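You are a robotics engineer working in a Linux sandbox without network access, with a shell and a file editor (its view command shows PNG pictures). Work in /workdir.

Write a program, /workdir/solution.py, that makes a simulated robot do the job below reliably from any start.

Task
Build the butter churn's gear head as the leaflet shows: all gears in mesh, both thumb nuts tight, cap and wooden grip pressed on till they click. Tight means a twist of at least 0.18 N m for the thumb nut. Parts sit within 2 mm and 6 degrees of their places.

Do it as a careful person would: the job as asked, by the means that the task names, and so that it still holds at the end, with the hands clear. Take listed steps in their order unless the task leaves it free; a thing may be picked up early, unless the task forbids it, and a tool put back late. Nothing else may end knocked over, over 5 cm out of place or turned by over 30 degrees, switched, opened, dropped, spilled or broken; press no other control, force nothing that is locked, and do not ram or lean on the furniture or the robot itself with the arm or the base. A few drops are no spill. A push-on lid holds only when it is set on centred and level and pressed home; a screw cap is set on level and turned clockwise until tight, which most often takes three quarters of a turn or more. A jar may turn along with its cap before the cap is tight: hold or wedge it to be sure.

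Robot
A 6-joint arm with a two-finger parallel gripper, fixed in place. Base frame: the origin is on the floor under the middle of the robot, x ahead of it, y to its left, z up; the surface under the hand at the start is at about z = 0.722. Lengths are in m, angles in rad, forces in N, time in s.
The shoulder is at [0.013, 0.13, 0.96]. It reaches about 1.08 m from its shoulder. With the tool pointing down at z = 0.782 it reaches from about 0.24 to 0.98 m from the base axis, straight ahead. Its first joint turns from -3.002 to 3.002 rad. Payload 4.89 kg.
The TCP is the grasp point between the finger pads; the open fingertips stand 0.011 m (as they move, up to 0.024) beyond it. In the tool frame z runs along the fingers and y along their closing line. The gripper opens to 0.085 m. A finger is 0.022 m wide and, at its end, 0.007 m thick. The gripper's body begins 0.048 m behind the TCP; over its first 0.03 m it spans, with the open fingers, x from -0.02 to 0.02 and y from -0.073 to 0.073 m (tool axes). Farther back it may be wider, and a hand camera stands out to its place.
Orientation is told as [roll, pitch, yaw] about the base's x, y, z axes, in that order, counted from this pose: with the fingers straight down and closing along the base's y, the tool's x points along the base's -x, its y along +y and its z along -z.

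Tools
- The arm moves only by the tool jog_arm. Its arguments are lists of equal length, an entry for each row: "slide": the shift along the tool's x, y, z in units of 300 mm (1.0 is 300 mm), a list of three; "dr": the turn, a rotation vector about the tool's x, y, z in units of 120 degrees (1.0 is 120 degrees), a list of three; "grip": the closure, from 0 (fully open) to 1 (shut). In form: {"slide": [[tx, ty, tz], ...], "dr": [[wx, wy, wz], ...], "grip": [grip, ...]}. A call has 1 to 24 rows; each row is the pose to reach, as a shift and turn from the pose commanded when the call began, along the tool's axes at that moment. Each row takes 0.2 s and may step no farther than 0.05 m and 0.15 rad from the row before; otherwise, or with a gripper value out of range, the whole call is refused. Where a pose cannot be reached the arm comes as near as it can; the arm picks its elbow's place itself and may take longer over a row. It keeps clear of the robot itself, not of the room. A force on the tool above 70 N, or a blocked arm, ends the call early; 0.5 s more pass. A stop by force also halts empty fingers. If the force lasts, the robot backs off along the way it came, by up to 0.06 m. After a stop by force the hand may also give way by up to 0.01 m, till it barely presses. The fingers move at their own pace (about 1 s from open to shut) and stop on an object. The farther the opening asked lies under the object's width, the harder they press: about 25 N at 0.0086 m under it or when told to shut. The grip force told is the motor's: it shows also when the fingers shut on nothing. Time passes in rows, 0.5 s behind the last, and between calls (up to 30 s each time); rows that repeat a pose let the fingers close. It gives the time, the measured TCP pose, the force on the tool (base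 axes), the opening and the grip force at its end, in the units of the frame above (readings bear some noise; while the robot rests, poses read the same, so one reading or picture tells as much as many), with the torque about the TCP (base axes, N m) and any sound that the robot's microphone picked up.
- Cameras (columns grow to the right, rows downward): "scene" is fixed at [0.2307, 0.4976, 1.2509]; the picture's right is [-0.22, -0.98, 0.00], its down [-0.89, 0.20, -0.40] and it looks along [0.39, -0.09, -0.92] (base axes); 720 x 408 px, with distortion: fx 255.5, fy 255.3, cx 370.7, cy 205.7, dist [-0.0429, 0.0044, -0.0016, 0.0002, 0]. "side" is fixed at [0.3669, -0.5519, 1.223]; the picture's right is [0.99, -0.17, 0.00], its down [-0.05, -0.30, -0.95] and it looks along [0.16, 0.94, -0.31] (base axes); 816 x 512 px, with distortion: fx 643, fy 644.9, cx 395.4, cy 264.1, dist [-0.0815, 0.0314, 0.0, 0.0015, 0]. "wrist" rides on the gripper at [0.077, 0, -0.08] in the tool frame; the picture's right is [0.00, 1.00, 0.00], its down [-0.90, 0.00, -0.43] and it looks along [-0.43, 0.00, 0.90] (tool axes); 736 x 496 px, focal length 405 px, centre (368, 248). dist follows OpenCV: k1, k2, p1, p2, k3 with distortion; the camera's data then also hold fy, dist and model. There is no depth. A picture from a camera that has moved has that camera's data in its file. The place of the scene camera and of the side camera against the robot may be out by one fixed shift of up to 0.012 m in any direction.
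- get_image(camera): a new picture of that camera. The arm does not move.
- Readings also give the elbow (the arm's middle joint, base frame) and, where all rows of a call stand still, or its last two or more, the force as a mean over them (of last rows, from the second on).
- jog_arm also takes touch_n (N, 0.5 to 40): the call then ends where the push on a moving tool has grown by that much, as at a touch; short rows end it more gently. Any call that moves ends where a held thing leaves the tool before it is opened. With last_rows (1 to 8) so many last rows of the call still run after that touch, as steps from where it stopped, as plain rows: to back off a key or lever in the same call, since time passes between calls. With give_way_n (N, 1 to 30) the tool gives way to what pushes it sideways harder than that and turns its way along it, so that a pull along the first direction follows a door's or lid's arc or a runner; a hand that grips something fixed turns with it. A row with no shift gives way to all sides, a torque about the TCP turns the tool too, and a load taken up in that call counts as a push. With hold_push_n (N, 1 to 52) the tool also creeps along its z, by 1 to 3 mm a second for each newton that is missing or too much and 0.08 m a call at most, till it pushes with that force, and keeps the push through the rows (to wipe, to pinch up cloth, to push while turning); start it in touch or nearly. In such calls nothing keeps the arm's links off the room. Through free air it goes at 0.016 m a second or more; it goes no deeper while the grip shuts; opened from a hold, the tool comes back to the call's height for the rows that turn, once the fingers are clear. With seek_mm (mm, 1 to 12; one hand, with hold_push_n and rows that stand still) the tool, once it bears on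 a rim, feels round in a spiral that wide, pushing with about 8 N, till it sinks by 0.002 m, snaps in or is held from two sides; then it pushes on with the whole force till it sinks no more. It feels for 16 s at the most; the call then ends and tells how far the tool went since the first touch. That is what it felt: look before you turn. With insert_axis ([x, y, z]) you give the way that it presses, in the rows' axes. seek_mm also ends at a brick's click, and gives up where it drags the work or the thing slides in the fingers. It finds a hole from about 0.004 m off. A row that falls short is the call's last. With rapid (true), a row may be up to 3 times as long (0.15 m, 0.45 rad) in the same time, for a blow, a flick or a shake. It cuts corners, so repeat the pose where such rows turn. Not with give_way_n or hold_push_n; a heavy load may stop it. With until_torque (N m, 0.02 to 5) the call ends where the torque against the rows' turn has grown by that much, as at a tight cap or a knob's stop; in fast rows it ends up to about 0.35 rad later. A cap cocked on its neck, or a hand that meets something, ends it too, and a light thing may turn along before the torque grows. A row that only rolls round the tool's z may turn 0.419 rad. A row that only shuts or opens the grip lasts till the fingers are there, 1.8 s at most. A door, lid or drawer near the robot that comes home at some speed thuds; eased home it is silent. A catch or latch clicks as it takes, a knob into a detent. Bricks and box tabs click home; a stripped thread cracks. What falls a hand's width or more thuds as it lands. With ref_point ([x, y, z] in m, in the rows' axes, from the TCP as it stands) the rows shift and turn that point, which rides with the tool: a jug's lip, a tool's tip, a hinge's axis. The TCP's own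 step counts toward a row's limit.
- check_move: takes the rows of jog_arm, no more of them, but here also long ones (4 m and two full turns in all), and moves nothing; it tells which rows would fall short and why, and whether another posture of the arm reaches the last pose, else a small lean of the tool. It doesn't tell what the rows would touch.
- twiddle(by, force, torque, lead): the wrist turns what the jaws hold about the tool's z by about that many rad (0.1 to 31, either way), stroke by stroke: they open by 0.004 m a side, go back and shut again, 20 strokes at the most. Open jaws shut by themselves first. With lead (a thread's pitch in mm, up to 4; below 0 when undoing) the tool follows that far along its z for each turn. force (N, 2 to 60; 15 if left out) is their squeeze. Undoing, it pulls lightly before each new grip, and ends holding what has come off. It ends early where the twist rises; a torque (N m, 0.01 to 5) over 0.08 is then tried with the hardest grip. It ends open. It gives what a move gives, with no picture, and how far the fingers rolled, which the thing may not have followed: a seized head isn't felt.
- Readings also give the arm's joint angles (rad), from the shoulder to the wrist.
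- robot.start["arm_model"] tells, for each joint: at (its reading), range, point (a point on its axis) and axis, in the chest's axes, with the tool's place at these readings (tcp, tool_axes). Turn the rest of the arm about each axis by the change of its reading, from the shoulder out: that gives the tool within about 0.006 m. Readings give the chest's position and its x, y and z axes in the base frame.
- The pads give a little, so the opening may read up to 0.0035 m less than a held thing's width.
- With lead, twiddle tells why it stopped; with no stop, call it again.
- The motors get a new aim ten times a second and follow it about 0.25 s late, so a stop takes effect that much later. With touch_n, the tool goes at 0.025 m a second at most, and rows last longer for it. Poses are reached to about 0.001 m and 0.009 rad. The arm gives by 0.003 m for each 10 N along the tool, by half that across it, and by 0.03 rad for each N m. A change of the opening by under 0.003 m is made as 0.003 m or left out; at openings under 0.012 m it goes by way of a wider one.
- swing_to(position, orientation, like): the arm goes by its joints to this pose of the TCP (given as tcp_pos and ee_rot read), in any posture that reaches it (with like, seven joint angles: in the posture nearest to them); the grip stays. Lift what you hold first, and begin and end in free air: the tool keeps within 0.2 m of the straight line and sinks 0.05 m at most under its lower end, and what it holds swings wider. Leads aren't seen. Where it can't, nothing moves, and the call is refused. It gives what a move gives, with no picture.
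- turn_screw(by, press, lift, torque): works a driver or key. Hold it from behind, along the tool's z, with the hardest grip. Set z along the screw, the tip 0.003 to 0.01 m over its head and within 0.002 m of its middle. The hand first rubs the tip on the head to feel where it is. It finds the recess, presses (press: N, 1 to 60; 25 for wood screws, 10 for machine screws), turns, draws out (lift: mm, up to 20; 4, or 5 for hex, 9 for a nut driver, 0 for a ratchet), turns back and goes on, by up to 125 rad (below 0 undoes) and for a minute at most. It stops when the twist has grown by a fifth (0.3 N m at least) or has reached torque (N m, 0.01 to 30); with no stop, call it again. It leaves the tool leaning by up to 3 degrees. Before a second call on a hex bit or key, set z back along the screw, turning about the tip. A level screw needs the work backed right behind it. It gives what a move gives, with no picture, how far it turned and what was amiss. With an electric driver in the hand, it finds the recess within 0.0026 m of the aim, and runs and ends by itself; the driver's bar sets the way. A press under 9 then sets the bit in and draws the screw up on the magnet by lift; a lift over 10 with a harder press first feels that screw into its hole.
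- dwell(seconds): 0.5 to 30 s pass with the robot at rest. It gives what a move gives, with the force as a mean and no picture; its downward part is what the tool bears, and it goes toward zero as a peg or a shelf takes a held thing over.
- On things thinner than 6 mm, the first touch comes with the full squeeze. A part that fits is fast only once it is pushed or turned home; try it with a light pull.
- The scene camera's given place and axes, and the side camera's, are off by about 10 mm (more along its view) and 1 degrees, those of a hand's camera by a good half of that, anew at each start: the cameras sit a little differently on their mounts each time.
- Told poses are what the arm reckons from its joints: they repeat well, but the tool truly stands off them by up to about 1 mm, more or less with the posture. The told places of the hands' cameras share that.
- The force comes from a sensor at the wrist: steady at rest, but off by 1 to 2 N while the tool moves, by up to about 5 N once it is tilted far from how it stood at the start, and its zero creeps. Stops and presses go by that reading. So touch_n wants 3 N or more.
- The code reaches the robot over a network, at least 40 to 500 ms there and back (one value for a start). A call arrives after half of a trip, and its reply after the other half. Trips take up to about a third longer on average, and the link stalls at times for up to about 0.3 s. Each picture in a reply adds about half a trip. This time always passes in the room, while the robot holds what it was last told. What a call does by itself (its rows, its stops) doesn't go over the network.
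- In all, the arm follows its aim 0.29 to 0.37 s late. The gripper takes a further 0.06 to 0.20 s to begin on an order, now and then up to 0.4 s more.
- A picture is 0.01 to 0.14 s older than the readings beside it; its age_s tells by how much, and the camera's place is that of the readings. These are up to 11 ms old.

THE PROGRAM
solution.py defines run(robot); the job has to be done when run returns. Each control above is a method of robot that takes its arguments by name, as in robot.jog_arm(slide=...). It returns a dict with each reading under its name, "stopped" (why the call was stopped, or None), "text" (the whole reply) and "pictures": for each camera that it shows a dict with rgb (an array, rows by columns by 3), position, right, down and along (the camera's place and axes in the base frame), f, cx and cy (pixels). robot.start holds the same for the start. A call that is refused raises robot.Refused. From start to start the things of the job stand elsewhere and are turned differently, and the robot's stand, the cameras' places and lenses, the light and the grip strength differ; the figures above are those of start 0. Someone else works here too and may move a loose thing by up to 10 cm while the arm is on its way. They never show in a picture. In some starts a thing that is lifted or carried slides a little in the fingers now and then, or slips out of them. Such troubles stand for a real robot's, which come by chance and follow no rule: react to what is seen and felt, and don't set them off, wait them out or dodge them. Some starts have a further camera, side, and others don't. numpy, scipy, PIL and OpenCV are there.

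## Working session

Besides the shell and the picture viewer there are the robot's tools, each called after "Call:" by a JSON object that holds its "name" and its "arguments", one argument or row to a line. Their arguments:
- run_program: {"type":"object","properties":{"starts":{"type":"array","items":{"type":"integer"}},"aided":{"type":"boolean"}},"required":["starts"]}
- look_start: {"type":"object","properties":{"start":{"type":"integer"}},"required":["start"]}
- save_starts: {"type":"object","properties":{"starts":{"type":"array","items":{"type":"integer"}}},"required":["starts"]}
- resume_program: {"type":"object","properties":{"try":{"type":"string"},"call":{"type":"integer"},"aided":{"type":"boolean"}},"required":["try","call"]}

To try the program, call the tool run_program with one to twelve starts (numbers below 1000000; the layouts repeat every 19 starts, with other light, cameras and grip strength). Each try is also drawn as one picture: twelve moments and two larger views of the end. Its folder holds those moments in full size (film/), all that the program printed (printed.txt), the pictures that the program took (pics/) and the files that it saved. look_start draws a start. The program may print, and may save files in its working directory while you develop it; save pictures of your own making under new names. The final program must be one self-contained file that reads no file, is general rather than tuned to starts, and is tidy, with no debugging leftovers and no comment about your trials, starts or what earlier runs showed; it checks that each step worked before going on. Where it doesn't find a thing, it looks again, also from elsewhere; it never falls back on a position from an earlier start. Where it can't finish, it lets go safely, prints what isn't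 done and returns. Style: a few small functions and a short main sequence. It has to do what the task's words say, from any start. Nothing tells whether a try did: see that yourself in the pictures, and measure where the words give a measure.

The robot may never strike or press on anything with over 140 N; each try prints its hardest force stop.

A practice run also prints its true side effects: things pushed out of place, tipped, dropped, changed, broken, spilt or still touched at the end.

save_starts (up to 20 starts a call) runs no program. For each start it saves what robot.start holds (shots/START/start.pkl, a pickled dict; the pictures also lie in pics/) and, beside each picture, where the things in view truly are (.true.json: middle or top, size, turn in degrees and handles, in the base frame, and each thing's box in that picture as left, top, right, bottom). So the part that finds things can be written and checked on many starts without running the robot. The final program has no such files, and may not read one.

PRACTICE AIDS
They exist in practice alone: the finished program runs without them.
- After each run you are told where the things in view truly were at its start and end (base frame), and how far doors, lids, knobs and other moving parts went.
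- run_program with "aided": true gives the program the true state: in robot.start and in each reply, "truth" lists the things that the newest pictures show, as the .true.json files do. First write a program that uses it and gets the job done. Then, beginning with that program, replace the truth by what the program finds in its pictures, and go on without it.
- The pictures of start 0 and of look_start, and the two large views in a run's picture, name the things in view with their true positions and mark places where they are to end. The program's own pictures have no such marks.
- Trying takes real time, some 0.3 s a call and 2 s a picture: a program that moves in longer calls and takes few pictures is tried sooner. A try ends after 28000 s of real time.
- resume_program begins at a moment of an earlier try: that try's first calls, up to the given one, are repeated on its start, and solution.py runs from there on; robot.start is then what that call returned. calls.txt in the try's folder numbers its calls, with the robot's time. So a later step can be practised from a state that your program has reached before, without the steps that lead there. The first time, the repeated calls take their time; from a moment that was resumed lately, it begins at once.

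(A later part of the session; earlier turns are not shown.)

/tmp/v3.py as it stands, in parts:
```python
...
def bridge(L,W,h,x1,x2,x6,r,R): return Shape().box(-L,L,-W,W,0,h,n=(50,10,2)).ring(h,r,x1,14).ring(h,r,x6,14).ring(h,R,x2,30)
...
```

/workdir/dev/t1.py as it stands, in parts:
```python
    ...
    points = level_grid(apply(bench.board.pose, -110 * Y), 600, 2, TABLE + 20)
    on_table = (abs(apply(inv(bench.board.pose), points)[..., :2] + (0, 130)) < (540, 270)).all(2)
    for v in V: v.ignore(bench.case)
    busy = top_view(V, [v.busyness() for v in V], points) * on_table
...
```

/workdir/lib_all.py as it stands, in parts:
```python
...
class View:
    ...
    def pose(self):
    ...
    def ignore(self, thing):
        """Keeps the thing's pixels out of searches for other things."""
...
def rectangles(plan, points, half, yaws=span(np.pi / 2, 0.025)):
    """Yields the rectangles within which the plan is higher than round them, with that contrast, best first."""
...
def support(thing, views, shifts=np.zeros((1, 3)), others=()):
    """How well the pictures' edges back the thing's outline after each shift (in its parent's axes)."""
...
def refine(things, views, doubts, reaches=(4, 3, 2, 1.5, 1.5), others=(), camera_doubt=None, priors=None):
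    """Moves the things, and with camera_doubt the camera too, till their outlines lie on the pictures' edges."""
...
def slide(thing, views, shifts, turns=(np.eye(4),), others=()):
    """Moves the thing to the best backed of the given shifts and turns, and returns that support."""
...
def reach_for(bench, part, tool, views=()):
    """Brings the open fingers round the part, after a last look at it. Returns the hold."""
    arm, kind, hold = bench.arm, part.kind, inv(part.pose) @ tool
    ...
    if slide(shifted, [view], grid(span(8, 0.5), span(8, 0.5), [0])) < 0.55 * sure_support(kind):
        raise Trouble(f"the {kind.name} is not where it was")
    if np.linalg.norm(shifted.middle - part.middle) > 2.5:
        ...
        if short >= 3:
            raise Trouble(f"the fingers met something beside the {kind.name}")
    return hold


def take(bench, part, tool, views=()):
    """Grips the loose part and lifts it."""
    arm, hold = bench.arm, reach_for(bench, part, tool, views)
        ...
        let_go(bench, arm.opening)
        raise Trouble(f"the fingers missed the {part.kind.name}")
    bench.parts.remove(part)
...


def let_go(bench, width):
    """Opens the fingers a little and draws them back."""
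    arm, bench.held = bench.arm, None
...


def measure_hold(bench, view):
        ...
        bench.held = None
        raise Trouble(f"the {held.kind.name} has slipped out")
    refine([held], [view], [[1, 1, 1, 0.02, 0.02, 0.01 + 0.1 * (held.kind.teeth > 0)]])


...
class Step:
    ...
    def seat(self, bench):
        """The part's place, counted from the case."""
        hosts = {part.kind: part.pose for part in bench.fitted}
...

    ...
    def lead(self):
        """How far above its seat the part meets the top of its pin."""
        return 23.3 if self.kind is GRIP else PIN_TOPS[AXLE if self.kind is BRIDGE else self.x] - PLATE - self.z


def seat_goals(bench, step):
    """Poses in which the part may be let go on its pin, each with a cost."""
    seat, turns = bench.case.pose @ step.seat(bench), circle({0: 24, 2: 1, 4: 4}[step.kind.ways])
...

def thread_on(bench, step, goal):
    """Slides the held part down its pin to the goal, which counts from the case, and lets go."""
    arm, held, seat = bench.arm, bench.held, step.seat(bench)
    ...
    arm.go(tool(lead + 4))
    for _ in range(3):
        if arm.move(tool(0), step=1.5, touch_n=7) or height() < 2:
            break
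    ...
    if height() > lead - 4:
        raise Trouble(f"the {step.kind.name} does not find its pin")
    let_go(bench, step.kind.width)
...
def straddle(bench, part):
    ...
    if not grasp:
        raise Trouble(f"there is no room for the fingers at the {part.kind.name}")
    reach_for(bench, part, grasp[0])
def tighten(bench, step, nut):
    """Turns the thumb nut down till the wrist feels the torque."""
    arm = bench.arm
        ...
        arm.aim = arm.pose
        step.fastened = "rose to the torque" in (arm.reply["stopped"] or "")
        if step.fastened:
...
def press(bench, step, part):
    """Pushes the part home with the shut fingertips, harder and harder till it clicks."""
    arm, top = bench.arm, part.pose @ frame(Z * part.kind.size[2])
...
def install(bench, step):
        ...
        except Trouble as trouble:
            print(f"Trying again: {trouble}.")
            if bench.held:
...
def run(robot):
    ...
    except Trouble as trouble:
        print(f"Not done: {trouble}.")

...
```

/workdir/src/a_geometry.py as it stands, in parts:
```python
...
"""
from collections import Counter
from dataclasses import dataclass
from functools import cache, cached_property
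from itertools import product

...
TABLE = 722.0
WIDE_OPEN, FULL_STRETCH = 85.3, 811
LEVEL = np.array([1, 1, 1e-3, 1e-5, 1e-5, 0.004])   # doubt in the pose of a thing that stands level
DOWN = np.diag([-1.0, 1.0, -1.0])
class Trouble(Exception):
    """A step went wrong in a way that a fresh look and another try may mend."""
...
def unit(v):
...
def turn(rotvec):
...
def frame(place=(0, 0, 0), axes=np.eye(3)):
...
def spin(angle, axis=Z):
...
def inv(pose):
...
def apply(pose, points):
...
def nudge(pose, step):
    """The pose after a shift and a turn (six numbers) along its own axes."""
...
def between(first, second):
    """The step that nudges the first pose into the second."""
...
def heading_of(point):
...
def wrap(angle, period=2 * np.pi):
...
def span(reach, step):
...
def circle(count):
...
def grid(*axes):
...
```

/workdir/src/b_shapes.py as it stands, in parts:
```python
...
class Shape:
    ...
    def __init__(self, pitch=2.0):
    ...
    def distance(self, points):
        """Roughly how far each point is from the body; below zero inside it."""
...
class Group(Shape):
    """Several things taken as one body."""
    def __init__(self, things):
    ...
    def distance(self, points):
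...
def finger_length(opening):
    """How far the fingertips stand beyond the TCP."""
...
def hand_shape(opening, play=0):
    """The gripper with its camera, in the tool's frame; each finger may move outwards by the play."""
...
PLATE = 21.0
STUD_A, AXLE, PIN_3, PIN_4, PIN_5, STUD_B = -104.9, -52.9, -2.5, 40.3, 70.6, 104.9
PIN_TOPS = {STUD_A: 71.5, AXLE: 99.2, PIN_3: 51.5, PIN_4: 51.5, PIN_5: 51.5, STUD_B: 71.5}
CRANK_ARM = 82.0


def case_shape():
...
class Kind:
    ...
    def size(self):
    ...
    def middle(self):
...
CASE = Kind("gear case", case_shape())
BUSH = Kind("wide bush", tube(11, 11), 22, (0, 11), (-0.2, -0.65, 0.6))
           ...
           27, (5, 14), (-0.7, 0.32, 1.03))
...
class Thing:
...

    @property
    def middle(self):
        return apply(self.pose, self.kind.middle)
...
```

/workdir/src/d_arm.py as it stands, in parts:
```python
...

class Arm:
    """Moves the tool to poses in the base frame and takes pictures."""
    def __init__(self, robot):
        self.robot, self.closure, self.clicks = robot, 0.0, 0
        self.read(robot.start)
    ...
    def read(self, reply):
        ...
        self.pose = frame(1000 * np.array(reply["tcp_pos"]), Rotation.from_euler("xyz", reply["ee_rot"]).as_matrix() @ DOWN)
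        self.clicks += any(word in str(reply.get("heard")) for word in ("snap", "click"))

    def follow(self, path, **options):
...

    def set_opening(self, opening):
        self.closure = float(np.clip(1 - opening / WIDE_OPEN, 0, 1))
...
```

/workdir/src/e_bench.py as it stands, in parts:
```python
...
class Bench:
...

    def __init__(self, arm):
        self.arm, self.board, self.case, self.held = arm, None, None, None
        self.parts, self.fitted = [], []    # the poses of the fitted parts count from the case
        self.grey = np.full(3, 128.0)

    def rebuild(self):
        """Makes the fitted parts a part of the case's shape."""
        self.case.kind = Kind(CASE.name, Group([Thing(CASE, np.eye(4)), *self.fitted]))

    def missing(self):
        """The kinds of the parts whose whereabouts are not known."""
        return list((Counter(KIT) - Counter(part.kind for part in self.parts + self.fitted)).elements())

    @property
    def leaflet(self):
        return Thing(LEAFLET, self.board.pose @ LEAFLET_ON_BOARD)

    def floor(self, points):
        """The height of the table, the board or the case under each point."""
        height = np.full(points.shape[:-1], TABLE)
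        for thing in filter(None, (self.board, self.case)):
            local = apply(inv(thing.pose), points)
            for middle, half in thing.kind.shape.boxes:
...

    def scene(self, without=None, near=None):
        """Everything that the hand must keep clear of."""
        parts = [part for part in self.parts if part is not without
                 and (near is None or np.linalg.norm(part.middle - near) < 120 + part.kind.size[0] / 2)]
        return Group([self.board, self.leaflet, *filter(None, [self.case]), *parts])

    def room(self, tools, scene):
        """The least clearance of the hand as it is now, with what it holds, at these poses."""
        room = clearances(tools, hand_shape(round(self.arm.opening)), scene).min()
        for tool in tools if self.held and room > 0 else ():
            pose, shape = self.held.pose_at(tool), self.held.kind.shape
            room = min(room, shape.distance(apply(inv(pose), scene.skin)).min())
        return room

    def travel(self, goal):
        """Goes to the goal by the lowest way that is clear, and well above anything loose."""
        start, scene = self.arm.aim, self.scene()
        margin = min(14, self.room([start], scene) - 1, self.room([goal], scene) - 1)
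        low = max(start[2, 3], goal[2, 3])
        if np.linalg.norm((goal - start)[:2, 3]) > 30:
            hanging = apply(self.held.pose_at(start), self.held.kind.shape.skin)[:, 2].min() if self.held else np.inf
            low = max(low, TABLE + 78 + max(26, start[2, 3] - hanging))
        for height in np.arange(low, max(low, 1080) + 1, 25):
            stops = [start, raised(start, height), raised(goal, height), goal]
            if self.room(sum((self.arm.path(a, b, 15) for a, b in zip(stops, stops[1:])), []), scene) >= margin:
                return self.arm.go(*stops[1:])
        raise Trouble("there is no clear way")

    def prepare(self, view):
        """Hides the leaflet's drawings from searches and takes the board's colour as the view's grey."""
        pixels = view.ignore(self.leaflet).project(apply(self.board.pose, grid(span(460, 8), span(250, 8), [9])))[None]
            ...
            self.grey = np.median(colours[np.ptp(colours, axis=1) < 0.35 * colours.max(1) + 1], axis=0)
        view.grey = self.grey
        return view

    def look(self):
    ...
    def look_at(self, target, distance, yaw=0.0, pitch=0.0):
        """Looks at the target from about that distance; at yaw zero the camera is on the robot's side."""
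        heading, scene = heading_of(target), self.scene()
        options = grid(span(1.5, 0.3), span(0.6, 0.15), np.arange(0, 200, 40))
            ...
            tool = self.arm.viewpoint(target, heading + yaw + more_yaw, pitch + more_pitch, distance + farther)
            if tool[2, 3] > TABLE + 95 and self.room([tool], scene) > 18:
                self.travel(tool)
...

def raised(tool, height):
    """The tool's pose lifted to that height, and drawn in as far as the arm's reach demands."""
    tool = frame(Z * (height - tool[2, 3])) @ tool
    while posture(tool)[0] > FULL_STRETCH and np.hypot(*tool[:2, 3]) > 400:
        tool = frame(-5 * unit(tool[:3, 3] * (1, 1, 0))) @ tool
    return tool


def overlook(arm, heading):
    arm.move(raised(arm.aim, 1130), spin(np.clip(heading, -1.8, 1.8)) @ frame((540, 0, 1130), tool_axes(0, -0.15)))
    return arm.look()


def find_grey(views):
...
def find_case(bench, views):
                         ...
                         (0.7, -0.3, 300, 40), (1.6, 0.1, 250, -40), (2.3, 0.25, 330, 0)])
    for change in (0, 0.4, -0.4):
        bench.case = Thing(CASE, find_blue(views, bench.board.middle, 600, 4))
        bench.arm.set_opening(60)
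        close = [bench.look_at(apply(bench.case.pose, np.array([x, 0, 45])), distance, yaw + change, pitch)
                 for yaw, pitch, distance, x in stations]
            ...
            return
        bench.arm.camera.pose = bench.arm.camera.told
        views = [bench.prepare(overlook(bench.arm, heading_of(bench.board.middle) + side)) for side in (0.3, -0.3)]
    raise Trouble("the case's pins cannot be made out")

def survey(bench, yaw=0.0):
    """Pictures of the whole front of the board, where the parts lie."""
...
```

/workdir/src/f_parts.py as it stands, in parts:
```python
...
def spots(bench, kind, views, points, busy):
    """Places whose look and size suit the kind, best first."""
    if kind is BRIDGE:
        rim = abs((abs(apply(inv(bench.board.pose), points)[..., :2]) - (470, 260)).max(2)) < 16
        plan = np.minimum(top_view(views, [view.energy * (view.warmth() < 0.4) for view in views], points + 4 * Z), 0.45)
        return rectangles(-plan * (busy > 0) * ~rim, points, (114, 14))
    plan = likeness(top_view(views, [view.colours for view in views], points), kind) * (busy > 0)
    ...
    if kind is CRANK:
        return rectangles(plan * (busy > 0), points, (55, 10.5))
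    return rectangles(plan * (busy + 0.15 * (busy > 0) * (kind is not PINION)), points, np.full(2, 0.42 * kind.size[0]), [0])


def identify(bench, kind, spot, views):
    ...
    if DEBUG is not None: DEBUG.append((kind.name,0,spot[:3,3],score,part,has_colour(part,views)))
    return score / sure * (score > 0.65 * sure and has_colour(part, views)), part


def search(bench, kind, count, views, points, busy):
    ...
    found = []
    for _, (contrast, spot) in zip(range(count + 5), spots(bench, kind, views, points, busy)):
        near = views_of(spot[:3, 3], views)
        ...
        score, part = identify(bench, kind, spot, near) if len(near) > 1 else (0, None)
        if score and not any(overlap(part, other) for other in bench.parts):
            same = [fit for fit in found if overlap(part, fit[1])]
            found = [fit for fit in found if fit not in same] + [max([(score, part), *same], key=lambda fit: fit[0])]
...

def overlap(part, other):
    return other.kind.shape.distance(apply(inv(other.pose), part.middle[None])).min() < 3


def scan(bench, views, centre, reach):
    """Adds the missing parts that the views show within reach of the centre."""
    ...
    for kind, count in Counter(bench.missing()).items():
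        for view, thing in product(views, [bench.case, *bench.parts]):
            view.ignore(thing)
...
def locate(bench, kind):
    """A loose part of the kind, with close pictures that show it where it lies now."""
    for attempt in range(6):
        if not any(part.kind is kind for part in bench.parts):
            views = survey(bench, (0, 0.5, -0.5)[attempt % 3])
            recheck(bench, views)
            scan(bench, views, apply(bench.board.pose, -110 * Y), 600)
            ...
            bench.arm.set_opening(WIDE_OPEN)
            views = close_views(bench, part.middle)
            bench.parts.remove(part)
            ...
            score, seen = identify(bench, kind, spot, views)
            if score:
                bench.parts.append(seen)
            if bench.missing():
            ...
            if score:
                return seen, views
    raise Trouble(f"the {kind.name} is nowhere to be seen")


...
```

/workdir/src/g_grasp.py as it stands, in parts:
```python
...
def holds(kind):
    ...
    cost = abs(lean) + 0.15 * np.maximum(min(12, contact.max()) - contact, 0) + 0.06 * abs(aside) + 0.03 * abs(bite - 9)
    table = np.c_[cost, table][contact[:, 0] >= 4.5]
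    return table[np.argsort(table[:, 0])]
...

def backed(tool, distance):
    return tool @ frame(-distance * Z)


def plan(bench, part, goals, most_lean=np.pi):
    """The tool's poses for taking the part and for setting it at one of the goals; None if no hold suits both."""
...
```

View /workdir/pics/t.png

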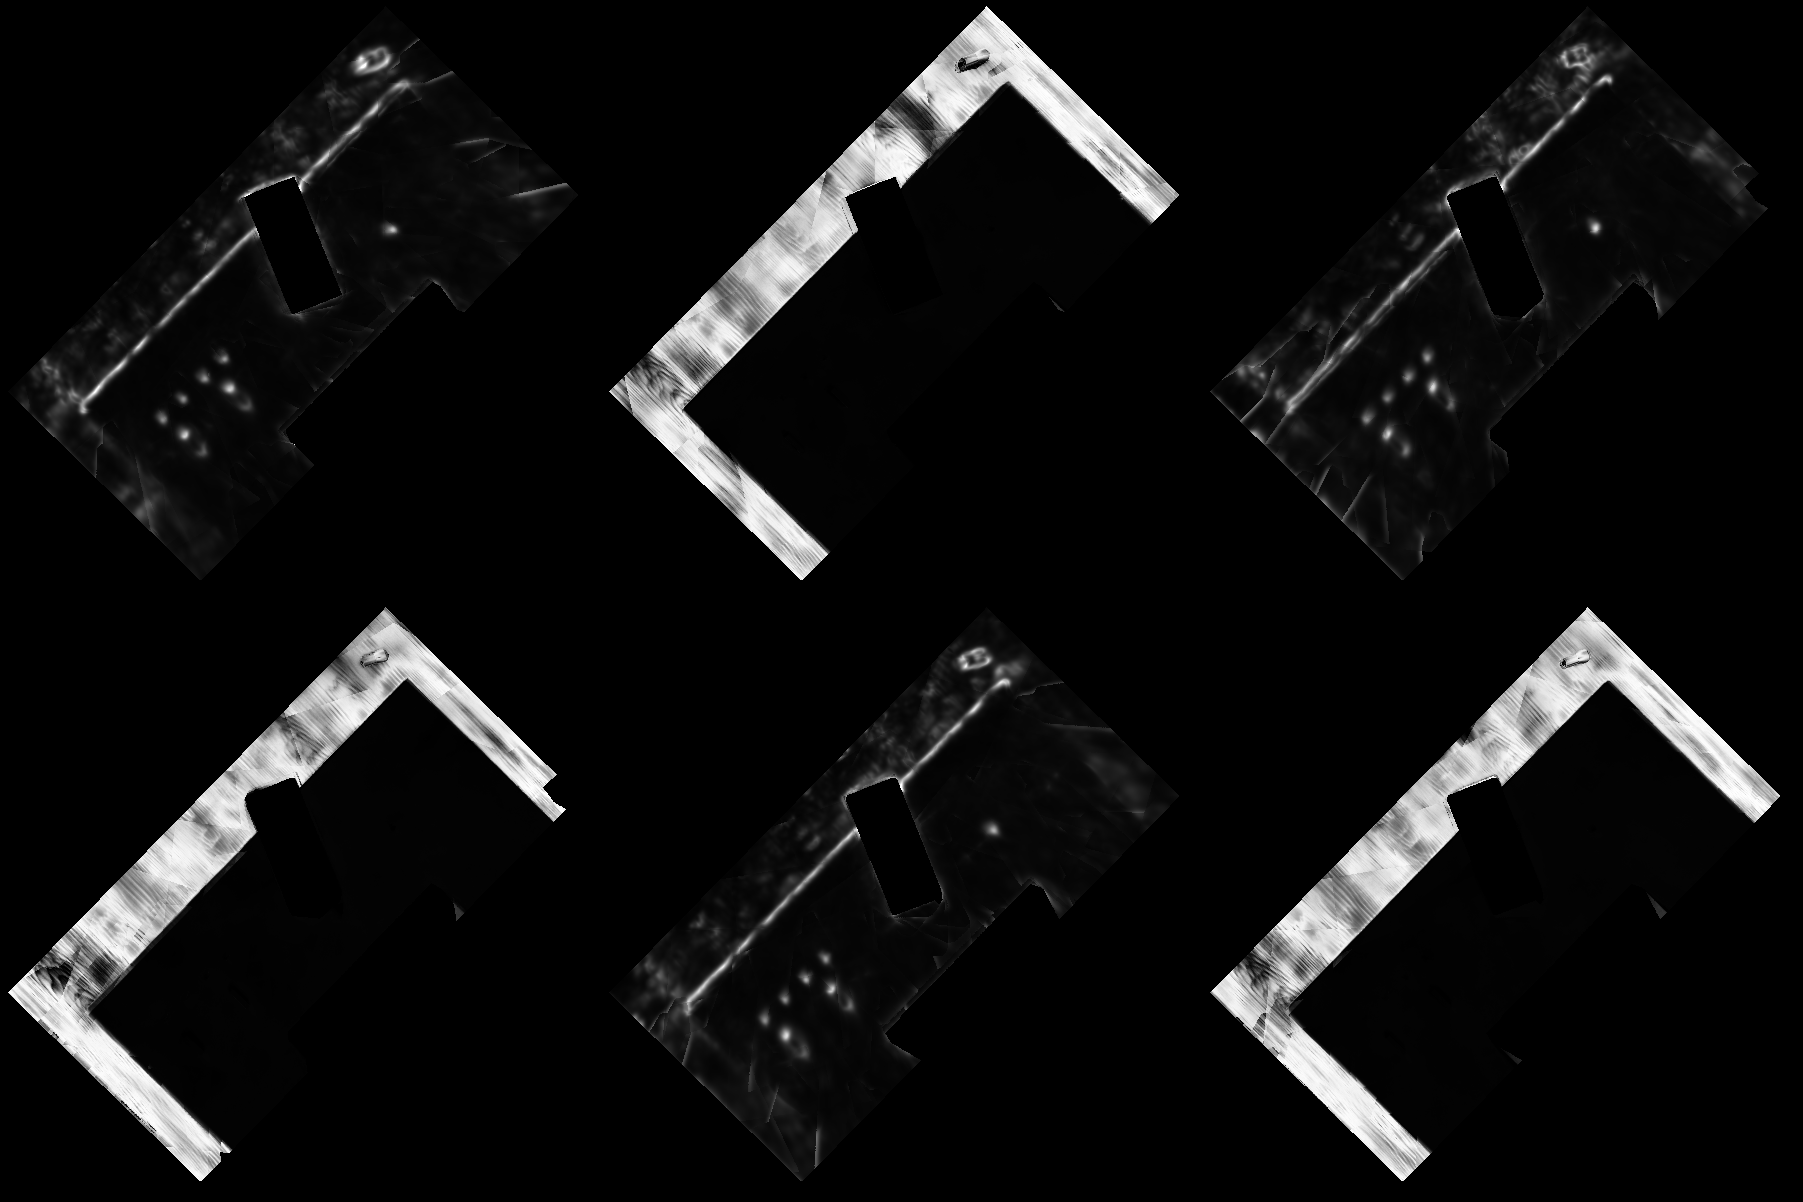

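```bash
cd /workdir && cp -r src src_021 && python - <<'EOF'
import re
def sub(f,a,b):
    s=open(f).read(); assert s.count(a)==1,(f,a,s.count(a)); open(f,'w').write(s.replace(a,b))
# ---- arm
f='src/d_arm.py'
sub(f,'self.robot, self.closure, self.clicks = robot, 0.0, 0','self.robot, self.closure, self.latched = robot, 0.0, False')
sub(f,'''        self.clicks += any(word in str(reply.get("heard")) for word in ("snap", "click"))
''','''        for sound in re.findall("snap|click|pop", str(reply.get("heard"))):
            self.latched = sound != "pop"
''')
sub(f,'''    def set_opening(self''','''    def rise(self, height):
        self.move(raised(self.aim, max(height, self.aim[2, 3])), step=20)

    def set_opening(self''')
sub(f,'''class Arm:''','''def raised(tool, height):
    """The tool's pose lifted to that height, and drawn in as far as the arm's reach demands."""
    tool = frame(Z * (height - tool[2, 3])) @ tool
    while posture(tool)[0] > FULL_STRETCH and np.hypot(*tool[:2, 3]) > 400:
        tool = frame(-5 * unit(tool[:3, 3] * (1, 1, 0))) @ tool
    return tool


def backed(tool, distance):
    return tool @ frame(-distance * Z)


class Arm:''')
sub('src/a_geometry.py','from collections import Counter','import re\nfrom collections import Counter')
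sub('src/g_grasp.py','''def backed(tool, distance):
    return tool @ frame(-distance * Z)


''','')
sub('src/g_grasp.py','contact[:, 0] >= 4.5]','contact[:, 0] >= (3.5 if kind is BRIDGE else 4.5)]')
# ---- shapes
f='src/b_shapes.py'
sub(f,'CRANK_ARM = 82.0\n','CRANK_ARM = 82.0\nGRIP_ON_CRANK = frame((CRANK_ARM, 0, 11.7))\n')
sub(f,'''    @property
    def tilt(self):''','''    def overlaps(self, other):
        return other.kind.shape.distance(apply(inv(other.pose), self.middle[None])).min() < 3

    @property
    def tilt(self):''')
# ---- bench
f='src/e_bench.py'
s=open(f).read()
a=s.index('    def __init__(self, arm):'); b=s.index('    @property\n    def leaflet')
s=s[:a]+'''    def __init__(self, arm):
        self.arm, self.board, self.case, self.grey = arm, None, None, np.full(3, 128.0)
        self.parts, self.fitted = [], {}    # the fitted parts by their steps; their poses count from the case
        self.held = self.taken_from = None
        self.detours = cycle((0, 0.5, -0.5))
        self.detour = next(self.detours)    # turns the viewpoints, so that a second look is from elsewhere

    def rebuild(self):
        """Makes the fitted parts a part of the case's shape."""
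        parts = {part.kind: part for part in self.fitted.values()}
        if CRANK in parts and GRIP in parts:
            parts[GRIP].pose = parts[CRANK].pose @ GRIP_ON_CRANK
        self.case.kind = Kind(CASE.name, Group([Thing(CASE, np.eye(4)), *self.fitted.values()]))

    def all_parts(self):
        return self.parts + [part.moved(self.case.pose) for part in self.fitted.values()]

    def missing(self):
        """The kinds of the parts whose whereabouts are not known."""
        return list((Counter(KIT) - Counter(part.kind for part in self.all_parts())).elements())

'''+s[b:]
a=s.index('    def scene(self'); b=s.index('    def prepare(self')
s=s[:a]+'''    def scene(self, without=None, near=None):
        """Everything that the hand must keep clear of."""
        parts = [part for part in self.all_parts()
                 if not (without and part.kind is without.kind and part.overlaps(without))
                 and (near is None or np.linalg.norm(part.middle - near) < 120 + part.kind.size[0] / 2)]
        return Group([self.board, self.leaflet, *([Thing(CASE, self.case.pose)] if self.case else []), *parts])

    def room(self, tools, scene):
        """The clearance of the hand as it is now, with what it holds, at each of these poses."""
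        room = clearances(tools, hand_shape(round(self.arm.opening)), scene)
        for k, tool in enumerate(tools if self.held else ()):
            room[k] = min(room[k], self.held.kind.shape.distance(apply(inv(tool @ self.held.pose), scene.skin)).min())
        return room

    def travel(self, goal):
        """Goes to the goal by the lowest way that is clear, and well above anything loose."""
        start, scene = self.arm.aim, self.scene()
        low, at_ends = max(start[2, 3], goal[2, 3]), self.room([start, goal], scene)
        if np.linalg.norm((goal - start)[:2, 3]) > 50:
            hanging = start[2, 3] - apply(start @ self.held.pose, self.held.kind.shape.skin)[:, 2].min() if self.held else 70
            low = max(low, TABLE + 78 + max(26, hanging))
        for height in np.arange(low, max(low, 1080) + 1, 25):
            stops = [start, raised(start, height), raised(goal, height), goal]
            path = np.array(sum((self.arm.path(a, b, 15) for a, b in zip(stops, stops[1:])), []))
            margins = at_ends - 1.5 + 0.15 * cdist(path[:, :2, 3], [start[:2, 3], goal[:2, 3]])
            if (self.room(path, scene) >= np.minimum(margins.min(1), 14)).all():
                return self.arm.go(*stops[1:])
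        raise Trouble("there is no clear way")

'''+s[b:]
s=s.replace('''        view.grey = self.grey
        return view
''','''        view.grey = self.grey
        return view.ignore(self.held) if self.held else view
''')
s=s.replace('heading, scene = heading_of(target), self.scene()','heading, scene = heading_of(target) + self.detour, self.scene()')
s=s.replace('self.room([tool], scene) > 18','self.room([tool], scene)[0] > 18')
a=s.index('def raised(tool'); b=s.index('def overlook')
s=s[:a]+s[b:]
a=s.index('def survey(bench')
s=s[:a]+'''def refind_case(bench):
    """Looks from high up for the case, which may have been moved."""
    views, others = two_views(bench, bench.case.middle, 400), [bench.held] if bench.held else []
    plate = find_blue(views, bench.case.middle, 260, 2)
    guesses = [Thing(bench.case.kind, pose) for pose in (bench.case.pose, plate, plate @ spin(np.pi))]
    for guess in guesses:
        slide(guess, views, grid(span(9, 1), span(9, 1), span(2, 2)), [spin(yaw) for yaw in span(0.06, 0.015)], others)
        refine([guess], views, [[2, 2, 2, 0.01, 0.01, 0.02]], (2, 1.5, 1.5), others)
    bench.case.pose = max(guesses, key=lambda guess: support(guess, views, others=others)[0]).pose


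def measure_case(bench, views, others):
    """Follows the case, which creeps as it is worked on. Returns whether the views show it there."""
    seen = Thing(bench.case.kind, bench.case.pose)
    refine([seen], views, [[1, 1, 0.5, 0.003, 0.003, 0.005]], (3, 2, 1.5, 1.5), others)
    there = support(seen, views, others=others)[0] > 0.2
    if there:
        bench.case.pose = seen.pose
    return there


def survey(bench):
    """Pictures of the whole front of the board, where the parts lie."""
    bench.arm.set_opening(WIDE_OPEN)
    spots = [(x, -255, 9) for x in span(450, 150)] + [(-x, -50, 9) for x in span(400, 200)]
    views = [bench.look_at(spot, 310, 0, -0.1) for spot in apply(bench.board.pose, np.array(spots) - 120 * bench.detour * Y)]
    slide(bench.board, views, grid(span(16, 1), span(16, 1), [0]), [spin(angle) for angle in span(0.02, 0.005)])
    refine([bench.board], views, [LEVEL * 2], (2, 1.5))
    return views


def two_views(bench, point, distance=200, pitch=-0.2):
    """Pictures of the point from the left and from the right."""
    side = np.sign(wrap(lean_and_yaw(bench.arm.aim)[1] - heading_of(point))) or 1
    return [bench.look_at(point, distance, yaw * side, pitch) for yaw in (0.8, -0.8)]


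'''
s=s.replace('''    for change in (0, 0.4, -0.4):
        bench.case =''','''    for _ in range(3):
        bench.case =''').replace('distance, yaw + change, pitch)','distance, yaw, pitch)').replace('''        bench.arm.camera.pose = bench.arm.camera.told
''','''        bench.arm.camera.pose, bench.detour = bench.arm.camera.told, next(bench.detours)
''')
open(f,'w').write(s)
sub('src/a_geometry.py','from itertools import product','from itertools import cycle, product')
# ---- parts
f='src/f_parts.py'
sub(f,'''        return rectangles(plan * (busy > 0), points, (55, 10.5))
''','''        return rectangles(plan * (busy > 0), points, (55, 10.5))
    if kind is GRIP:
        return rectangles(cv2.GaussianBlur(plan, (0, 0), 3) * busy, points, (17, 17), [0])
''')
sub(f,'''    return score / sure * (score > 0.65 * sure and has_colour(part, views)), part
''','''    real = score > 0.65 * sure and has_colour(part, views) and not any(map(part.overlaps, bench.all_parts()))
    return score / sure * real, part
''')
sub(f,'zip(range(count + 5), spots','zip(range(count + 4 + 12 // len(bench.missing())), spots')
sub(f,'''        if score and not any(overlap(part, other) for other in bench.parts):
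            same = [fit for fit in found if overlap(part, fit[1])]''','''        if score:
            same = [fit for fit in found if part.overlaps(fit[1])]''')
sub(f,'''def overlap(part, other):
    return other.kind.shape.distance(apply(inv(other.pose), part.middle[None])).min() < 3


''','')
sub(f,'''    on_table = (abs(apply(inv(bench.board.pose), points)[..., :2] + (0, 130)) < (540, 270)).all(2)
''','''    points[..., 2] = np.maximum(points[..., 2], bench.floor(points) + 9)
    on_table = (abs(apply(inv(bench.board.pose), points)[..., :2] + (0, 150)) < (545, 295)).all(2)
''')
sub(f,'product(views, [bench.case, *bench.parts])','product(views, bench.all_parts())')
sub(f,'''    for attempt in range(6):
        if not any(part.kind is kind for part in bench.parts):
            views = survey(bench, (0, 0.5, -0.5)[attempt % 3])
''','''    for _ in range(6):
        if not any(part.kind is kind for part in bench.parts):
            views = survey(bench)
''')
sub(f,'close_views(bench, part.middle)','two_views(bench, part.middle)')
sub(f,'''                return seen, views
''','''                return seen, views
        bench.detour = next(bench.detours)
''')
EOF
cat > src/h_work.py <<'EOF'


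# ---------------------------------------------------------------- handling a part

def reach_for(bench, part, tool, views=()):
    """Brings the open fingers round the part, after a last look at it. Returns the hold."""
    arm, kind, hold = bench.arm, part.kind, inv(part.pose) @ tool
    bench.travel(backed(tool, 60))
    arm.set_opening(max(kind.width + 11, 50))
    view = bench.look()
    shifted = Thing(kind, part.pose)
    if slide(shifted, [view], grid(span(8, 0.5), span(8, 0.5), [0])) < 0.55 * sure_support(kind):
        raise Trouble(f"the {kind.name} is not where it was")
    if np.linalg.norm(shifted.middle - part.middle) > 2.5:
        part.pose, views = shifted.pose, ()
    refine([part], [view, *views], [[2, 2, 0.7, 0.01, 0.01, 0.02]], (2, 1.5))
    refine([part], [view], [[1, 1, 0.1, 0.002, 0.002, 0.01]], (2, 1.5))
    arm.set_opening(kind.width + 11)
    tool = part.pose @ hold
    arm.go(backed(tool, 30))
    if not arm.move(tool, step=5, touch_n=6):
        short = between(arm.pose, tool)[2]
        arm.move(backed(arm.pose, 1.2 if short < 3 else 40))
        if short >= 3:
            raise Trouble(f"the fingers met something beside the {kind.name}")
    return hold


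def take(bench, part, tool, views=()):
    """Grips the loose part and lifts it."""
    arm, hold = bench.arm, reach_for(bench, part, tool, views)
    arm.set_opening(0)
    if abs(arm.opening - part.kind.width + 0.5) > 3:
        let_go(bench, max(arm.opening, part.kind.width))
        raise Trouble(f"the fingers missed the {part.kind.name}")
    bench.parts.remove(part)
    bench.held = Thing(part.kind, frame(between(arm.pose, part.pose @ hold)[:3] * (1, 0, 1)) @ inv(hold), True)
    bench.taken_from = part.pose
    arm.go(frame(20 * Z) @ arm.aim, frame(60 * Z) @ arm.aim, step=15)


def let_go(bench, width):
    """Opens the fingers a little and draws them back."""
    arm, bench.held = bench.arm, None
    arm.set_opening(width + 10)
    arm.move(backed(arm.aim, 25), backed(arm.aim, 60), step=15)


def measure_hold(bench, view):
    """Finds how the held part sits in the fingers now, as it may have slid or turned between them."""
    held = bench.held
    if bench.arm.opening < EMPTY:
        raise Trouble(f"the {held.kind.name} has slipped out")
    slid, pivot = Thing(held.kind, held.pose, True), inv(held.pose) @ frame(Z * (finger_length(held.kind.width) - 9))
    slide(slid, [view], grid(span(9, 0.6), [0], span(9, 0.6)), [pivot @ spin(angle, Y) @ inv(pivot) for angle in span(0.3, 0.04)])
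    for guess in held, slid:
        refine([guess], [view], [[1, 1, 1, 0.02, 0.02, 0.01 + 0.1 * (held.kind.teeth > 0)]])
    if support(slid, [view]) > support(held, [view]) + 0.07:
        held.pose = slid.pose


def set_down(bench, pose):
    """Lays the held part down in that pose."""
    arm, held = bench.arm, bench.held
    bench.travel(frame(45 * Z) @ pose @ inv(held.pose))
    measure_hold(bench, bench.look())
    arm.go(frame(15 * Z) @ pose @ inv(held.pose))
    arm.move(pose @ inv(held.pose), step=1.5, touch_n=5)
    bench.parts.append(bench.settle(held.moved(arm.pose)))
    let_go(bench, held.kind.width)


def resting_goals(bench, part):
    """Poses in which the part may be let go on a free patch of the board, each with a cost."""
    kind, taken = part.kind, bench.scene(part).skin
    points = apply(bench.board.pose, grid(span(330, 30), np.arange(-210, -20, 30), [9]))
    free = cdist(points[:, :2], taken[taken[:, 2] > points[0, 2] + 5, :2]).min(1)
    spot = frame(points[np.argmax(np.minimum(free, 90 + kind.size[0] / 2) - 0.1 * abs(np.hypot(*points.T[:2]) - 620))])
    poses = [(abs(tilt), bench.settle(Thing(kind, spot @ spin(yaw) @ spin(tilt, Y) @ frame(-kind.middle))).pose)
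             for tilt, yaw in grid([0] if kind.ways == 2 else (0, np.pi / 2, -np.pi / 2), circle(12))]
    return [(2 * tilt + 0.3 * drop, frame(drop * Z) @ pose) for tilt, pose in poses for drop in (0, 4)]


def rearrange(bench, part, views):
    """Moves a part that cannot be put on its pin in one go to where it lies better."""
    grasp = plan(bench, part, resting_goals(bench, part))
    if not grasp:
        raise Trouble(f"the {part.kind.name} cannot be gripped as it lies")
    goal = grasp[1] @ inv(grasp[0]) @ part.pose
    take(bench, part, grasp[0], views)
    set_down(bench, goal)


def recover(bench, step=None):
    """Rises clear of what went wrong, finds the case anew and frees the hand."""
    arm, bench.detour = bench.arm, next(bench.detours)
    carried = bench.held and bench.held.moved(arm.pose)
    arm.rise(TABLE + 220)
    if carried and arm.opening < EMPTY:
        bench.held = None
        bench.parts.append(bench.settle(carried))
    refind_case(bench)
    if bench.held:
        set_down(bench, bench.taken_from)


# ---------------------------------------------------------------- the steps

@dataclass(eq=False)
class Step:
    kind: Kind
    x: float              # along the case
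    z: float              # above its plate
    rest: float = 0       # how far above its seat the part rests till it is screwed or pressed home
    fastened: bool = False

    def seat(self, bench):
        """The part's place, counted from the case."""
        if self.kind is GRIP:
            return fitted_pose(bench, CRANK) @ GRIP_ON_CRANK
        return frame((self.x, 0, PLATE + self.z))

    @property
    def lead(self):
        """How far above its seat the part meets the top of its pin."""
        return 23.3 if self.kind is GRIP else PIN_TOPS[AXLE if self.kind is BRIDGE else self.x] - PLATE - self.z


def fitted_pose(bench, kind):
    return next(part.pose for part in bench.fitted.values() if part.kind is kind)


def seat_goals(bench, step):
    """Poses in which the part may be let go on its pin, each with a cost."""
    seat, turns = bench.case.pose @ step.seat(bench), circle({0: 24, 2: 1, 4: 4}[step.kind.ways])
    if step.kind is CRANK:
        turns = [wrap(heading_of(fitted_pose(bench, DRIVE)[:3, 0]), np.pi / 2)]
    drops = [drop for drop in (0, 4, 8) if drop == 0 or step.kind in TUBES and drop < step.lead - 5]
    return [(0.12 * drop + 0.3 * abs(np.sin(angle)) * (step.kind is not GRIP), seat @ frame(Z * (step.rest + drop)) @ spin(angle))
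            for drop in drops for angle in turns]


def thread_on(bench, step, goal):
    """Slides the held part down its pin to the goal, which counts from the case, and lets go."""
    arm, held, seat = bench.arm, bench.held, step.seat(bench)
    lead = step.lead - apply(inv(seat), apply(goal, held.kind.shape.skin))[:, 2].min()

    def tool(height, twist=0.0):
        return bench.case.pose @ seat @ frame(Z * height, turn(Z * twist)) @ inv(seat) @ goal @ inv(held.pose)

    def height():
        return (arm.pose - tool(0))[:3, 3] @ (bench.case.pose @ seat)[:3, 2]

    hides_pins = step.kind is BRIDGE
    for gap, aside in (45, 45 * hides_pins), (9, 0):
        bench.travel(tool(lead + gap) @ frame(aside * Y))
        view = bench.look()
        measure_hold(bench, view)
        if not measure_case(bench, [view], [held]) and (aside or not hides_pins):
            raise Trouble("the case is not where it was")
    arm.latched = step.fastened = False
    arm.go(tool(lead + 4))
    for _ in range(4):
        if arm.move(tool(0), step=1.5, touch_n=7) or height() < 2 or arm.opening < EMPTY:
            break
        now = height()
        if now < lead - 4 and (step.kind.teeth or step.kind is CRANK):
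            arm.follow([tool(now, twist) for twist in (0.05, 0.1, 0.15, 0.2, 0.1, 0, -0.1, -0.2, -0.1, 0)])
        else:
            down = arm.aim[:3, :3].T @ -(bench.case.pose @ seat)[:3, 2]
            arm.follow([arm.aim] * 4, hold_push_n=9, seek_mm=4, insert_axis=down.tolist())
    if height() > lead - 4:
        raise Trouble(f"the {step.kind.name} does not find its pin")
    bench.fitted[step] = held.moved(inv(bench.case.pose) @ arm.pose)
    let_go(bench, step.kind.width)


def fit(bench, step):
    """Fetches the part, from its pin if it is stuck there, and puts it on its pin."""
    for _ in range(4):
        if step in bench.fitted:
            bench.parts.append(bench.fitted.pop(step).moved(bench.case.pose))
            part, views = bench.parts[-1], ()
            bench.rebuild()
        else:
            part, views = locate(bench, step.kind)
        grasp = plan(bench, part, seat_goals(bench, step), 1.15)
        if grasp:
            goal = inv(bench.case.pose) @ grasp[1] @ inv(grasp[0]) @ part.pose
            take(bench, part, grasp[0], views)
            return thread_on(bench, step, goal)
        rearrange(bench, part, views)


def match_on_pin(bench, step, views, others):
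    """The best backed pose of the step's part anywhere along its pin."""
    kind, part = step.kind, Thing(step.kind, bench.case.pose @ step.seat(bench))
    turns = [spin(yaw) @ spin(droop, Y) for yaw, droop in grid(span(0.9, 0.025), (0, 0.09, 0.15))] if kind is CRANK else phases(kind)
    slide(part, views, grid(span(1, 1), span(1, 1), np.arange(-1, step.lead)) @ part.pose[:3, :3].T, turns, others)
    refine([part], views, [[1, 1, 2, 0.05, 0.05, 0.05 if kind.ways or kind.teeth else 1e-4]], (3, 2, 1.5, 1.5), others)
    return part


def follow_train(bench, views, others):
    """Measures anew how the fitted gears and the crank are turned."""
    for step, part in bench.fitted.items():
        seen = part.moved(bench.case.pose)
        if step.kind.teeth:
            slide(seen, views, np.zeros((1, 3)), phases(step.kind), others)
            refine([seen], views, [[1e-3] * 5 + [0.03]], (1.5,), others)
        elif step.kind is CRANK:
            seen = match_on_pin(bench, step, views, others)
        part.pose = inv(bench.case.pose) @ seen.pose
    bench.rebuild()


def inspect(bench, step):
    """Looks at the step's pin and notes how the part sits on it, if it is there."""
    expected = Thing(step.kind, bench.case.pose @ step.seat(bench))
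    bench.arm.set_opening(WIDE_OPEN)
    views = two_views(bench, expected.middle, pitch=-0.35)
    others = [bench.fitted.pop(step).moved(bench.case.pose)] if step in bench.fitted else []
    bench.rebuild()
    if not measure_case(bench, views, others):
        raise Trouble("the case is not where it was")
    follow_train(bench, views, others)
    part = match_on_pin(bench, step, views, [bench.case])
    if support(part, views, others=[bench.case]) > 0.65 * sure_support(step.kind) and has_colour(part, views):
        bench.parts = [other for other in bench.parts if other.kind is not step.kind
                       or np.linalg.norm((other.middle - part.middle)[:2]) > 15]
        bench.fitted[step] = part.moved(inv(bench.case.pose))
        bench.rebuild()


def straddle(bench, part, sinking=0):
    """Brings the open fingers round a part that is on its pin, with room for them to sink."""
    grasp = plan(bench, part, [(0, frame(-sinking * Z) @ pose) for pose in alike(part)], 0.01)
    if not grasp:
        raise Trouble(f"there is no room for the fingers at the {part.kind.name}")
    return reach_for(bench, part, grasp[0])


def tighten(bench, step):
    """Turns the thumb nut down till the wrist feels the torque."""
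    arm, nut = bench.arm, bench.fitted[step]
    straddle(bench, nut.moved(bench.case.pose), (nut.pose - step.seat(bench))[2, 3])
    for _ in range(8):
        arm.read(arm.robot.twiddle(by=12.5, lead=1.0, torque=TIGHT, force=15))
        arm.aim = arm.pose
        step.fastened = "rose to the torque" in (arm.reply["stopped"] or "")
        if step.fastened:
            break
    let_go(bench, NUT.width)


def press(bench, step):
    """Pushes the part home with the shut fingertips, harder and harder till it clicks."""
    arm, top = bench.arm, bench.case.pose @ bench.fitted[step].pose @ frame(Z * step.kind.size[2])
    options = [(abs(np.sin(angle)), top @ spin(angle)) for angle in circle(24)]
    _, tool = easiest(options, frame(Z * (finger_length(0) + 4), DOWN), hand_shape(0), bench.scene())
    if tool is None:
        raise Trouble(f"there is no room to press the {step.kind.name}")
    arm.set_opening(0)
    bench.travel(backed(tool, 8))
    arm.move(backed(tool, -step.lead), step=1.5, touch_n=5)
    for force in (12, 20, 28, 36, 44, 52):
        arm.follow([arm.aim] * 8, hold_push_n=force)
        if arm.latched:
            break
    arm.move(backed(arm.aim, 15), backed(arm.aim, 50), step=5)
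    step.fastened = arm.latched


def true_up(bench, step):
    """Lifts the crank level and turns it till it points along the bridge."""
    arm, crank = bench.arm, bench.fitted[step].moved(bench.case.pose)
    hold = straddle(bench, crank)
    change = between(crank.pose, bench.case.pose @ step.seat(bench))
    arm.set_opening(0)
    arm.follow([nudge(crank.pose, k * change) @ hold for k in np.r_[np.linspace(0, 1, 14), 1]])
    let_go(bench, CRANK.width)


def remedy(bench, step):
    """What has still to be done at the step, if anything."""
    if step not in bench.fitted:
        return fit
    _, _, height, _, droop, yaw = between(step.seat(bench), bench.fitted[step].pose)
    if height > step.rest + (5 if step.kind is CRANK else 2.5 if step.rest else 1.8):
        return fit
    if step.kind is CRANK and (height > 2.3 or droop > 0.102 or abs(yaw) > 0.05):
        return true_up
    if step.kind is NUT and (height > 1.8 or not step.fastened):
        return tighten
    return press if step.rest and not step.fastened else None


def install(bench, step, action):
    """Begins with the action and works at the step till the pictures show that it is done."""
    for _ in range(12):
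        try:
            if action:
                action(bench, step)
            inspect(bench, step)
            action = remedy(bench, step)
        except Trouble as trouble:
            print(f"Trying again: {trouble}.")
            action = recover
        if not action:
            return
    raise Trouble(f"the {step.kind.name} is not in its place")


TIGHT = 0.25
EMPTY = 5


def run(robot):
    bench = Bench(Arm(robot))
    crank = Step(CRANK, AXLE, 55)
    steps = [Step(BUSH, AXLE, 0), Step(PINION, PIN_4, 0), Step(PINION, PIN_5, 0), Step(DOUBLE, PIN_3, 0),
             Step(DRIVE, AXLE, 11), Step(PILLAR, STUD_A, 0), Step(PILLAR, STUD_B, 0), Step(COLLAR, PIN_4, 17),
             Step(COLLAR, PIN_5, 17), Step(BRIDGE, 0, 32), Step(NUT, STUD_A, 38, 6), Step(NUT, STUD_B, 38, 6),
             crank, Step(GRIP, AXLE + CRANK_ARM, 66.7, 1), crank, Step(CAP, AXLE, 69.8, 0.8), crank]
    try:
        find_case(bench, find_board(bench))
        for step in steps:
            install(bench, step, None if step is crank else fit)
    except Trouble as trouble:
        print(f"Not done: {trouble}.")
    bench.arm.rise(TABLE + 300)
EOF
sed -i 's/bench.fitted=\[Thing(KINDS\[n\],p) for n,p in st\[.fitted.\]\]/bench.fitted={k:Thing(KINDS[n],p) for k,(n,p) in enumerate(st["fitted"])}/' dev/lib.py
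./py dev/t1.py; ./ev
```

```text
131 0 0.091 [128.6  592.24] d 13 2 1.0358347667742704 (array([0.64]), array([132.32, 579.8 , 734.29]), np.True_)
131 1 0.075 [148.6  548.24] d 36 3 0.6819833993480117 (array([0.42]), array([139.88, 569.3 , 747.11]), np.True_)
131 2 0.072 [232.6  570.24] d 101 3 0.0 (array([0.29]), array([227.37, 573.7 , 743.1 ]), np.True_)
3.818061351776123
143 0 0.082 [320.6  476.24] d 215 3 0.0 (array([0.31]), array([340.06, 474.27, 727.6 ]), np.True_)
143 1 0.069 [490.6  326.24] d 439 3 0.0 (array([0.35]), array([508.85, 330.91, 748.01]), np.False_)
143 2 0.065 [218.6  576.24] d 87 3 0.0 (array([0.26]), array([202.57, 574.35, 740.16]), np.True_)
143 6 0.061 [116.6  584.24] d 16 2 0.9947701827339611 (array([0.62]), array([131.87, 579.26, 735.46]), np.True_)
143 7 0.057 [132.6  564.24] d 16 2 0.9924003102375073 (array([0.62]), array([131.96, 579.32, 735.38]), np.True_)
143 9 0.056 [142.6  596.24] d 19 2 0.9947701827339611 (array([0.62]), array([131.87, 579.26, 735.46]), np.True_)
143 15 0.053 [158.6  592.24] d 29 2 0.0 (array([0.33]), array([164.68, 604.63, 748.71]), np.True_)
143 19 0.051 [140.6  612.24] d 33 2 0.0 (array([0.26]), array([160.36, 613.34, 736.73]), np.True_)
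8.37023639678955
155 0 0.117 [130.6  588.24] d 8 2 1.0026180184022098 (array([0.62]), array([132.08, 579.53, 734.01]), np.True_)
155 1 0.108 [168.6  630.24] d 62 2 0.0 (array([0.27]), array([189.2 , 611.  , 739.99]), np.True_)
155 2 0.107 [136.6  566.24] d 15 2 1.0021381244742307 (array([0.62]), array([132.09, 579.54, 733.94]), np.True_)
155 4 0.073 [140.6  546.24] d 35 2 0.0 (array([0.29]), array([137.87, 567.  , 747.95]), np.True_)
155 18 0.053 [114.6  584.24] d 18 2 1.0021381244742307 (array([0.62]), array([132.09, 579.54, 733.94]), np.True_)
4.073742389678955
start19 36s 15   
start20 31s 15 thumb nut e1.0 t39/45 s0.84 FALSE [('pinion', (0.3))]
start21 24s 15 pinion e2.0 t27/19 s0.42  
start22 24s 14 MISS wooden grip t105 []  
start24 35s 15 thumb nut e1.2 t6/14 s0.77 FALSE [('pinion', (0.39))]
start25 25s 15   
start26 42s 15 MISS pinion t0 [('0.00 0.33', np.True_), ('0.00 0.22', np.True_), ('0.00 0.13', np.True_)]; wooden grip e5.7 t50/72 s0.55 FALSE [('pinion', (0.37))]
start27 34s 15 pillar e4.0 t0/0 s0.66 FALSE [('collar', (0.5))]
start38 20s 15   
start23 21s 15   
start28 24s 15 drive gear e2.1 t16/11 s0.39; MISS wooden grip t86 [] FALSE [('wooden', (0.45))]
start31 40s 14 pillar e2.1 t82/90 s0.56; MISS wooden grip t86 []  
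start32 40s 15   
start33 35s 15   
start34 23s 15 pillar e4.2 t72/90 s0.73; wooden grip e1.5 t75/86 s0.74  
start35 40s 15   
start36 22s 15  FALSE [('collar', (0.47))]
start37 22s 15 pinion e2.6 t0/0 s0.47; thumb nut e2.8 t89/90 s0.59 FALSE [('collar', (0.56))]
start50 25s 15   
start29 37s 14 MISS pillar t90 []  
start30 26s 15 collar e2.6 t78/90 s0.61  
```

```bash
cd /workdir && python - <<'EOF'
def sub(f,a,b):
    s=open(f).read(); assert s.count(a)==1,(f,a,s.count(a)); open(f,'w').write(s.replace(a,b))
f='src/f_parts.py'
sub(f,'''    if kind is BRIDGE:
        rim = abs((abs(apply(inv(bench.board.pose), points)[..., :2]) - (470, 260)).max(2)) < 16
''','''    beyond_board = (abs(apply(inv(bench.board.pose), points)[..., :2]) - (470, 260)).max(2)
    if kind is BRIDGE:
''')
sub(f,'(busy > 0) * ~rim,','(busy > 0) * (abs(beyond_board) > 16),')
sub(f,'''        return rectangles(cv2.GaussianBlur(plan, (0, 0), 3) * busy, points, (17, 17), [0])
''','''        plan = cv2.GaussianBlur(plan, (0, 0), 3) * busy + 0.2 * plan * (busy > 0) * (beyond_board < -8)
        return rectangles(plan, points, (15, 15), [0])
''')
EOF
./py dev/t1.py | grep -v " 0.0 (" ; ./ev; cat dev/c3.py
```

```text
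131 1 0.089 [126.6  592.24] d 13 2 1.035921856391928 (array([0.64]), array([132.29, 579.81, 734.26]), np.True_)
131 7 0.072 [148.6  548.24] d 36 3 0.6819833993480117 (array([0.42]), array([139.88, 569.3 , 747.11]), np.True_)
6.075833559036255
143 2 0.082 [118.6  584.24] d 14 2 0.9947701827339611 (array([0.62]), array([131.87, 579.26, 735.46]), np.True_)
5.347511529922485
155 1 0.102 [126.6  588.24] d 10 2 1.0021381244742307 (array([0.62]), array([132.09, 579.54, 733.94]), np.True_)
155 8 0.070 [138.6  564.24] d 17 2 1.0021381244742307 (array([0.62]), array([132.09, 579.54, 733.94]), np.True_)
155 15 0.060 [118.6  574.24] d 15 2 1.0096599575915859 (array([0.63]), array([132.11, 579.44, 734.3 ]), np.True_)
155 24 0.056 [142.6  590.24] d 15 2 1.0021381244742307 (array([0.62]), array([132.09, 579.54, 733.94]), np.True_)
5.982927322387695
start19 33s 15   
start20 27s 15 thumb nut e1.0 t39/45 s0.84 FALSE [('pinion', (0.3))]
start21 22s 15 pinion e2.0 t27/19 s0.42  
start22 20s 15   
start24 31s 15 thumb nut e1.2 t6/14 s0.77 FALSE [('pinion', (0.39))]
start25 24s 15   
start26 40s 15 MISS pinion t0 [('0.00 0.33', np.True_), ('0.00 0.22', np.True_), ('0.00 0.13', np.True_)]; wooden grip e5.6 t56/72 s0.56 FALSE [('pinion', (0.37))]
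start27 31s 15 pillar e4.0 t0/0 s0.66 FALSE [('collar', (0.5))]
start38 19s 15   
start23 21s 15   
start28 18s 15 drive gear e2.1 t16/11 s0.39  
start31 37s 15 pillar e2.1 t82/90 s0.56  
start32 34s 15   
start33 33s 15   
start34 21s 15 pillar e4.2 t72/90 s0.73; wooden grip e1.5 t75/86 s0.74  
start35 37s 15   
start36 21s 15  FALSE [('collar', (0.47))]
start37 20s 15 pinion e2.6 t0/0 s0.47; thumb nut e2.8 t89/90 s0.59 FALSE [('collar', (0.56))]
start50 23s 15   
start29 35s 14 MISS pillar t90 []  
start30 20s 15 collar e2.6 t78/90 s0.61  
import lib
from lib import *
import sys
r=glob.glob('/workdir/runs/01[5679]*_start'+sys.argv[1])[-1].split('/')[-1]
bench,S,view=bench_of(r); V=[view(s) for s in S if s['tag']=='survey']; lib.DEBUG=[]
scan(bench,V,apply(bench.board.pose,np.array([0,-110,0.])),560); ims=[]; L=[]
for n,c,spot,s,p,col in lib.DEBUG:
    if sys.argv[2:] and not any(a in n for a in sys.argv[2:]): continue
    v=(views_of(p.middle,V) or V)[0]; rad=max(40,int(p.kind.size.max()*.9)); k=240/(2*rad); u=v.project(p.middle); im=crop(gam(v.rgb,.8),*u,rad,240)
    for q in v.edges(p)[1]:
        a,b=np.round((q-u)*k+119.5).astype(int)
        if 0<=a<239 and 0<=b<239: im[b:b+2,a:a+2]=(0,255,0) if p in bench.parts else (255,0,255)
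    ims.append(im); L.append('%s c%.2f s%.2f t%d %s'%(n[:6],c,s,np.degrees(p.tilt),'' if col else 'X'))
sheet(ims[:30],6,'/workdir/pics/t.png',L)
```

```bash
cd /workdir && ./py dev/c3.py 26 pinion grip && cp pics/t.png pics/t1.png && ./py dev/c3.py 24 pinion && cp pics/t.png pics/t2.png && ./py dev/c3.py 37 collar pinion && python -c "
import cv2,numpy as np
a=[cv2.imread('/workdir/pics/%s.png'%n) for n in ('t1','t2','t')]; w=max(x.shape[1] for x in a)
cv2.imwrite('/workdir/pics/t.png',np.vstack([np.pad(x,((0,8),(0,w-x.shape[1]),(0,0))) for x in a]))"
```

```text
(no output)
```

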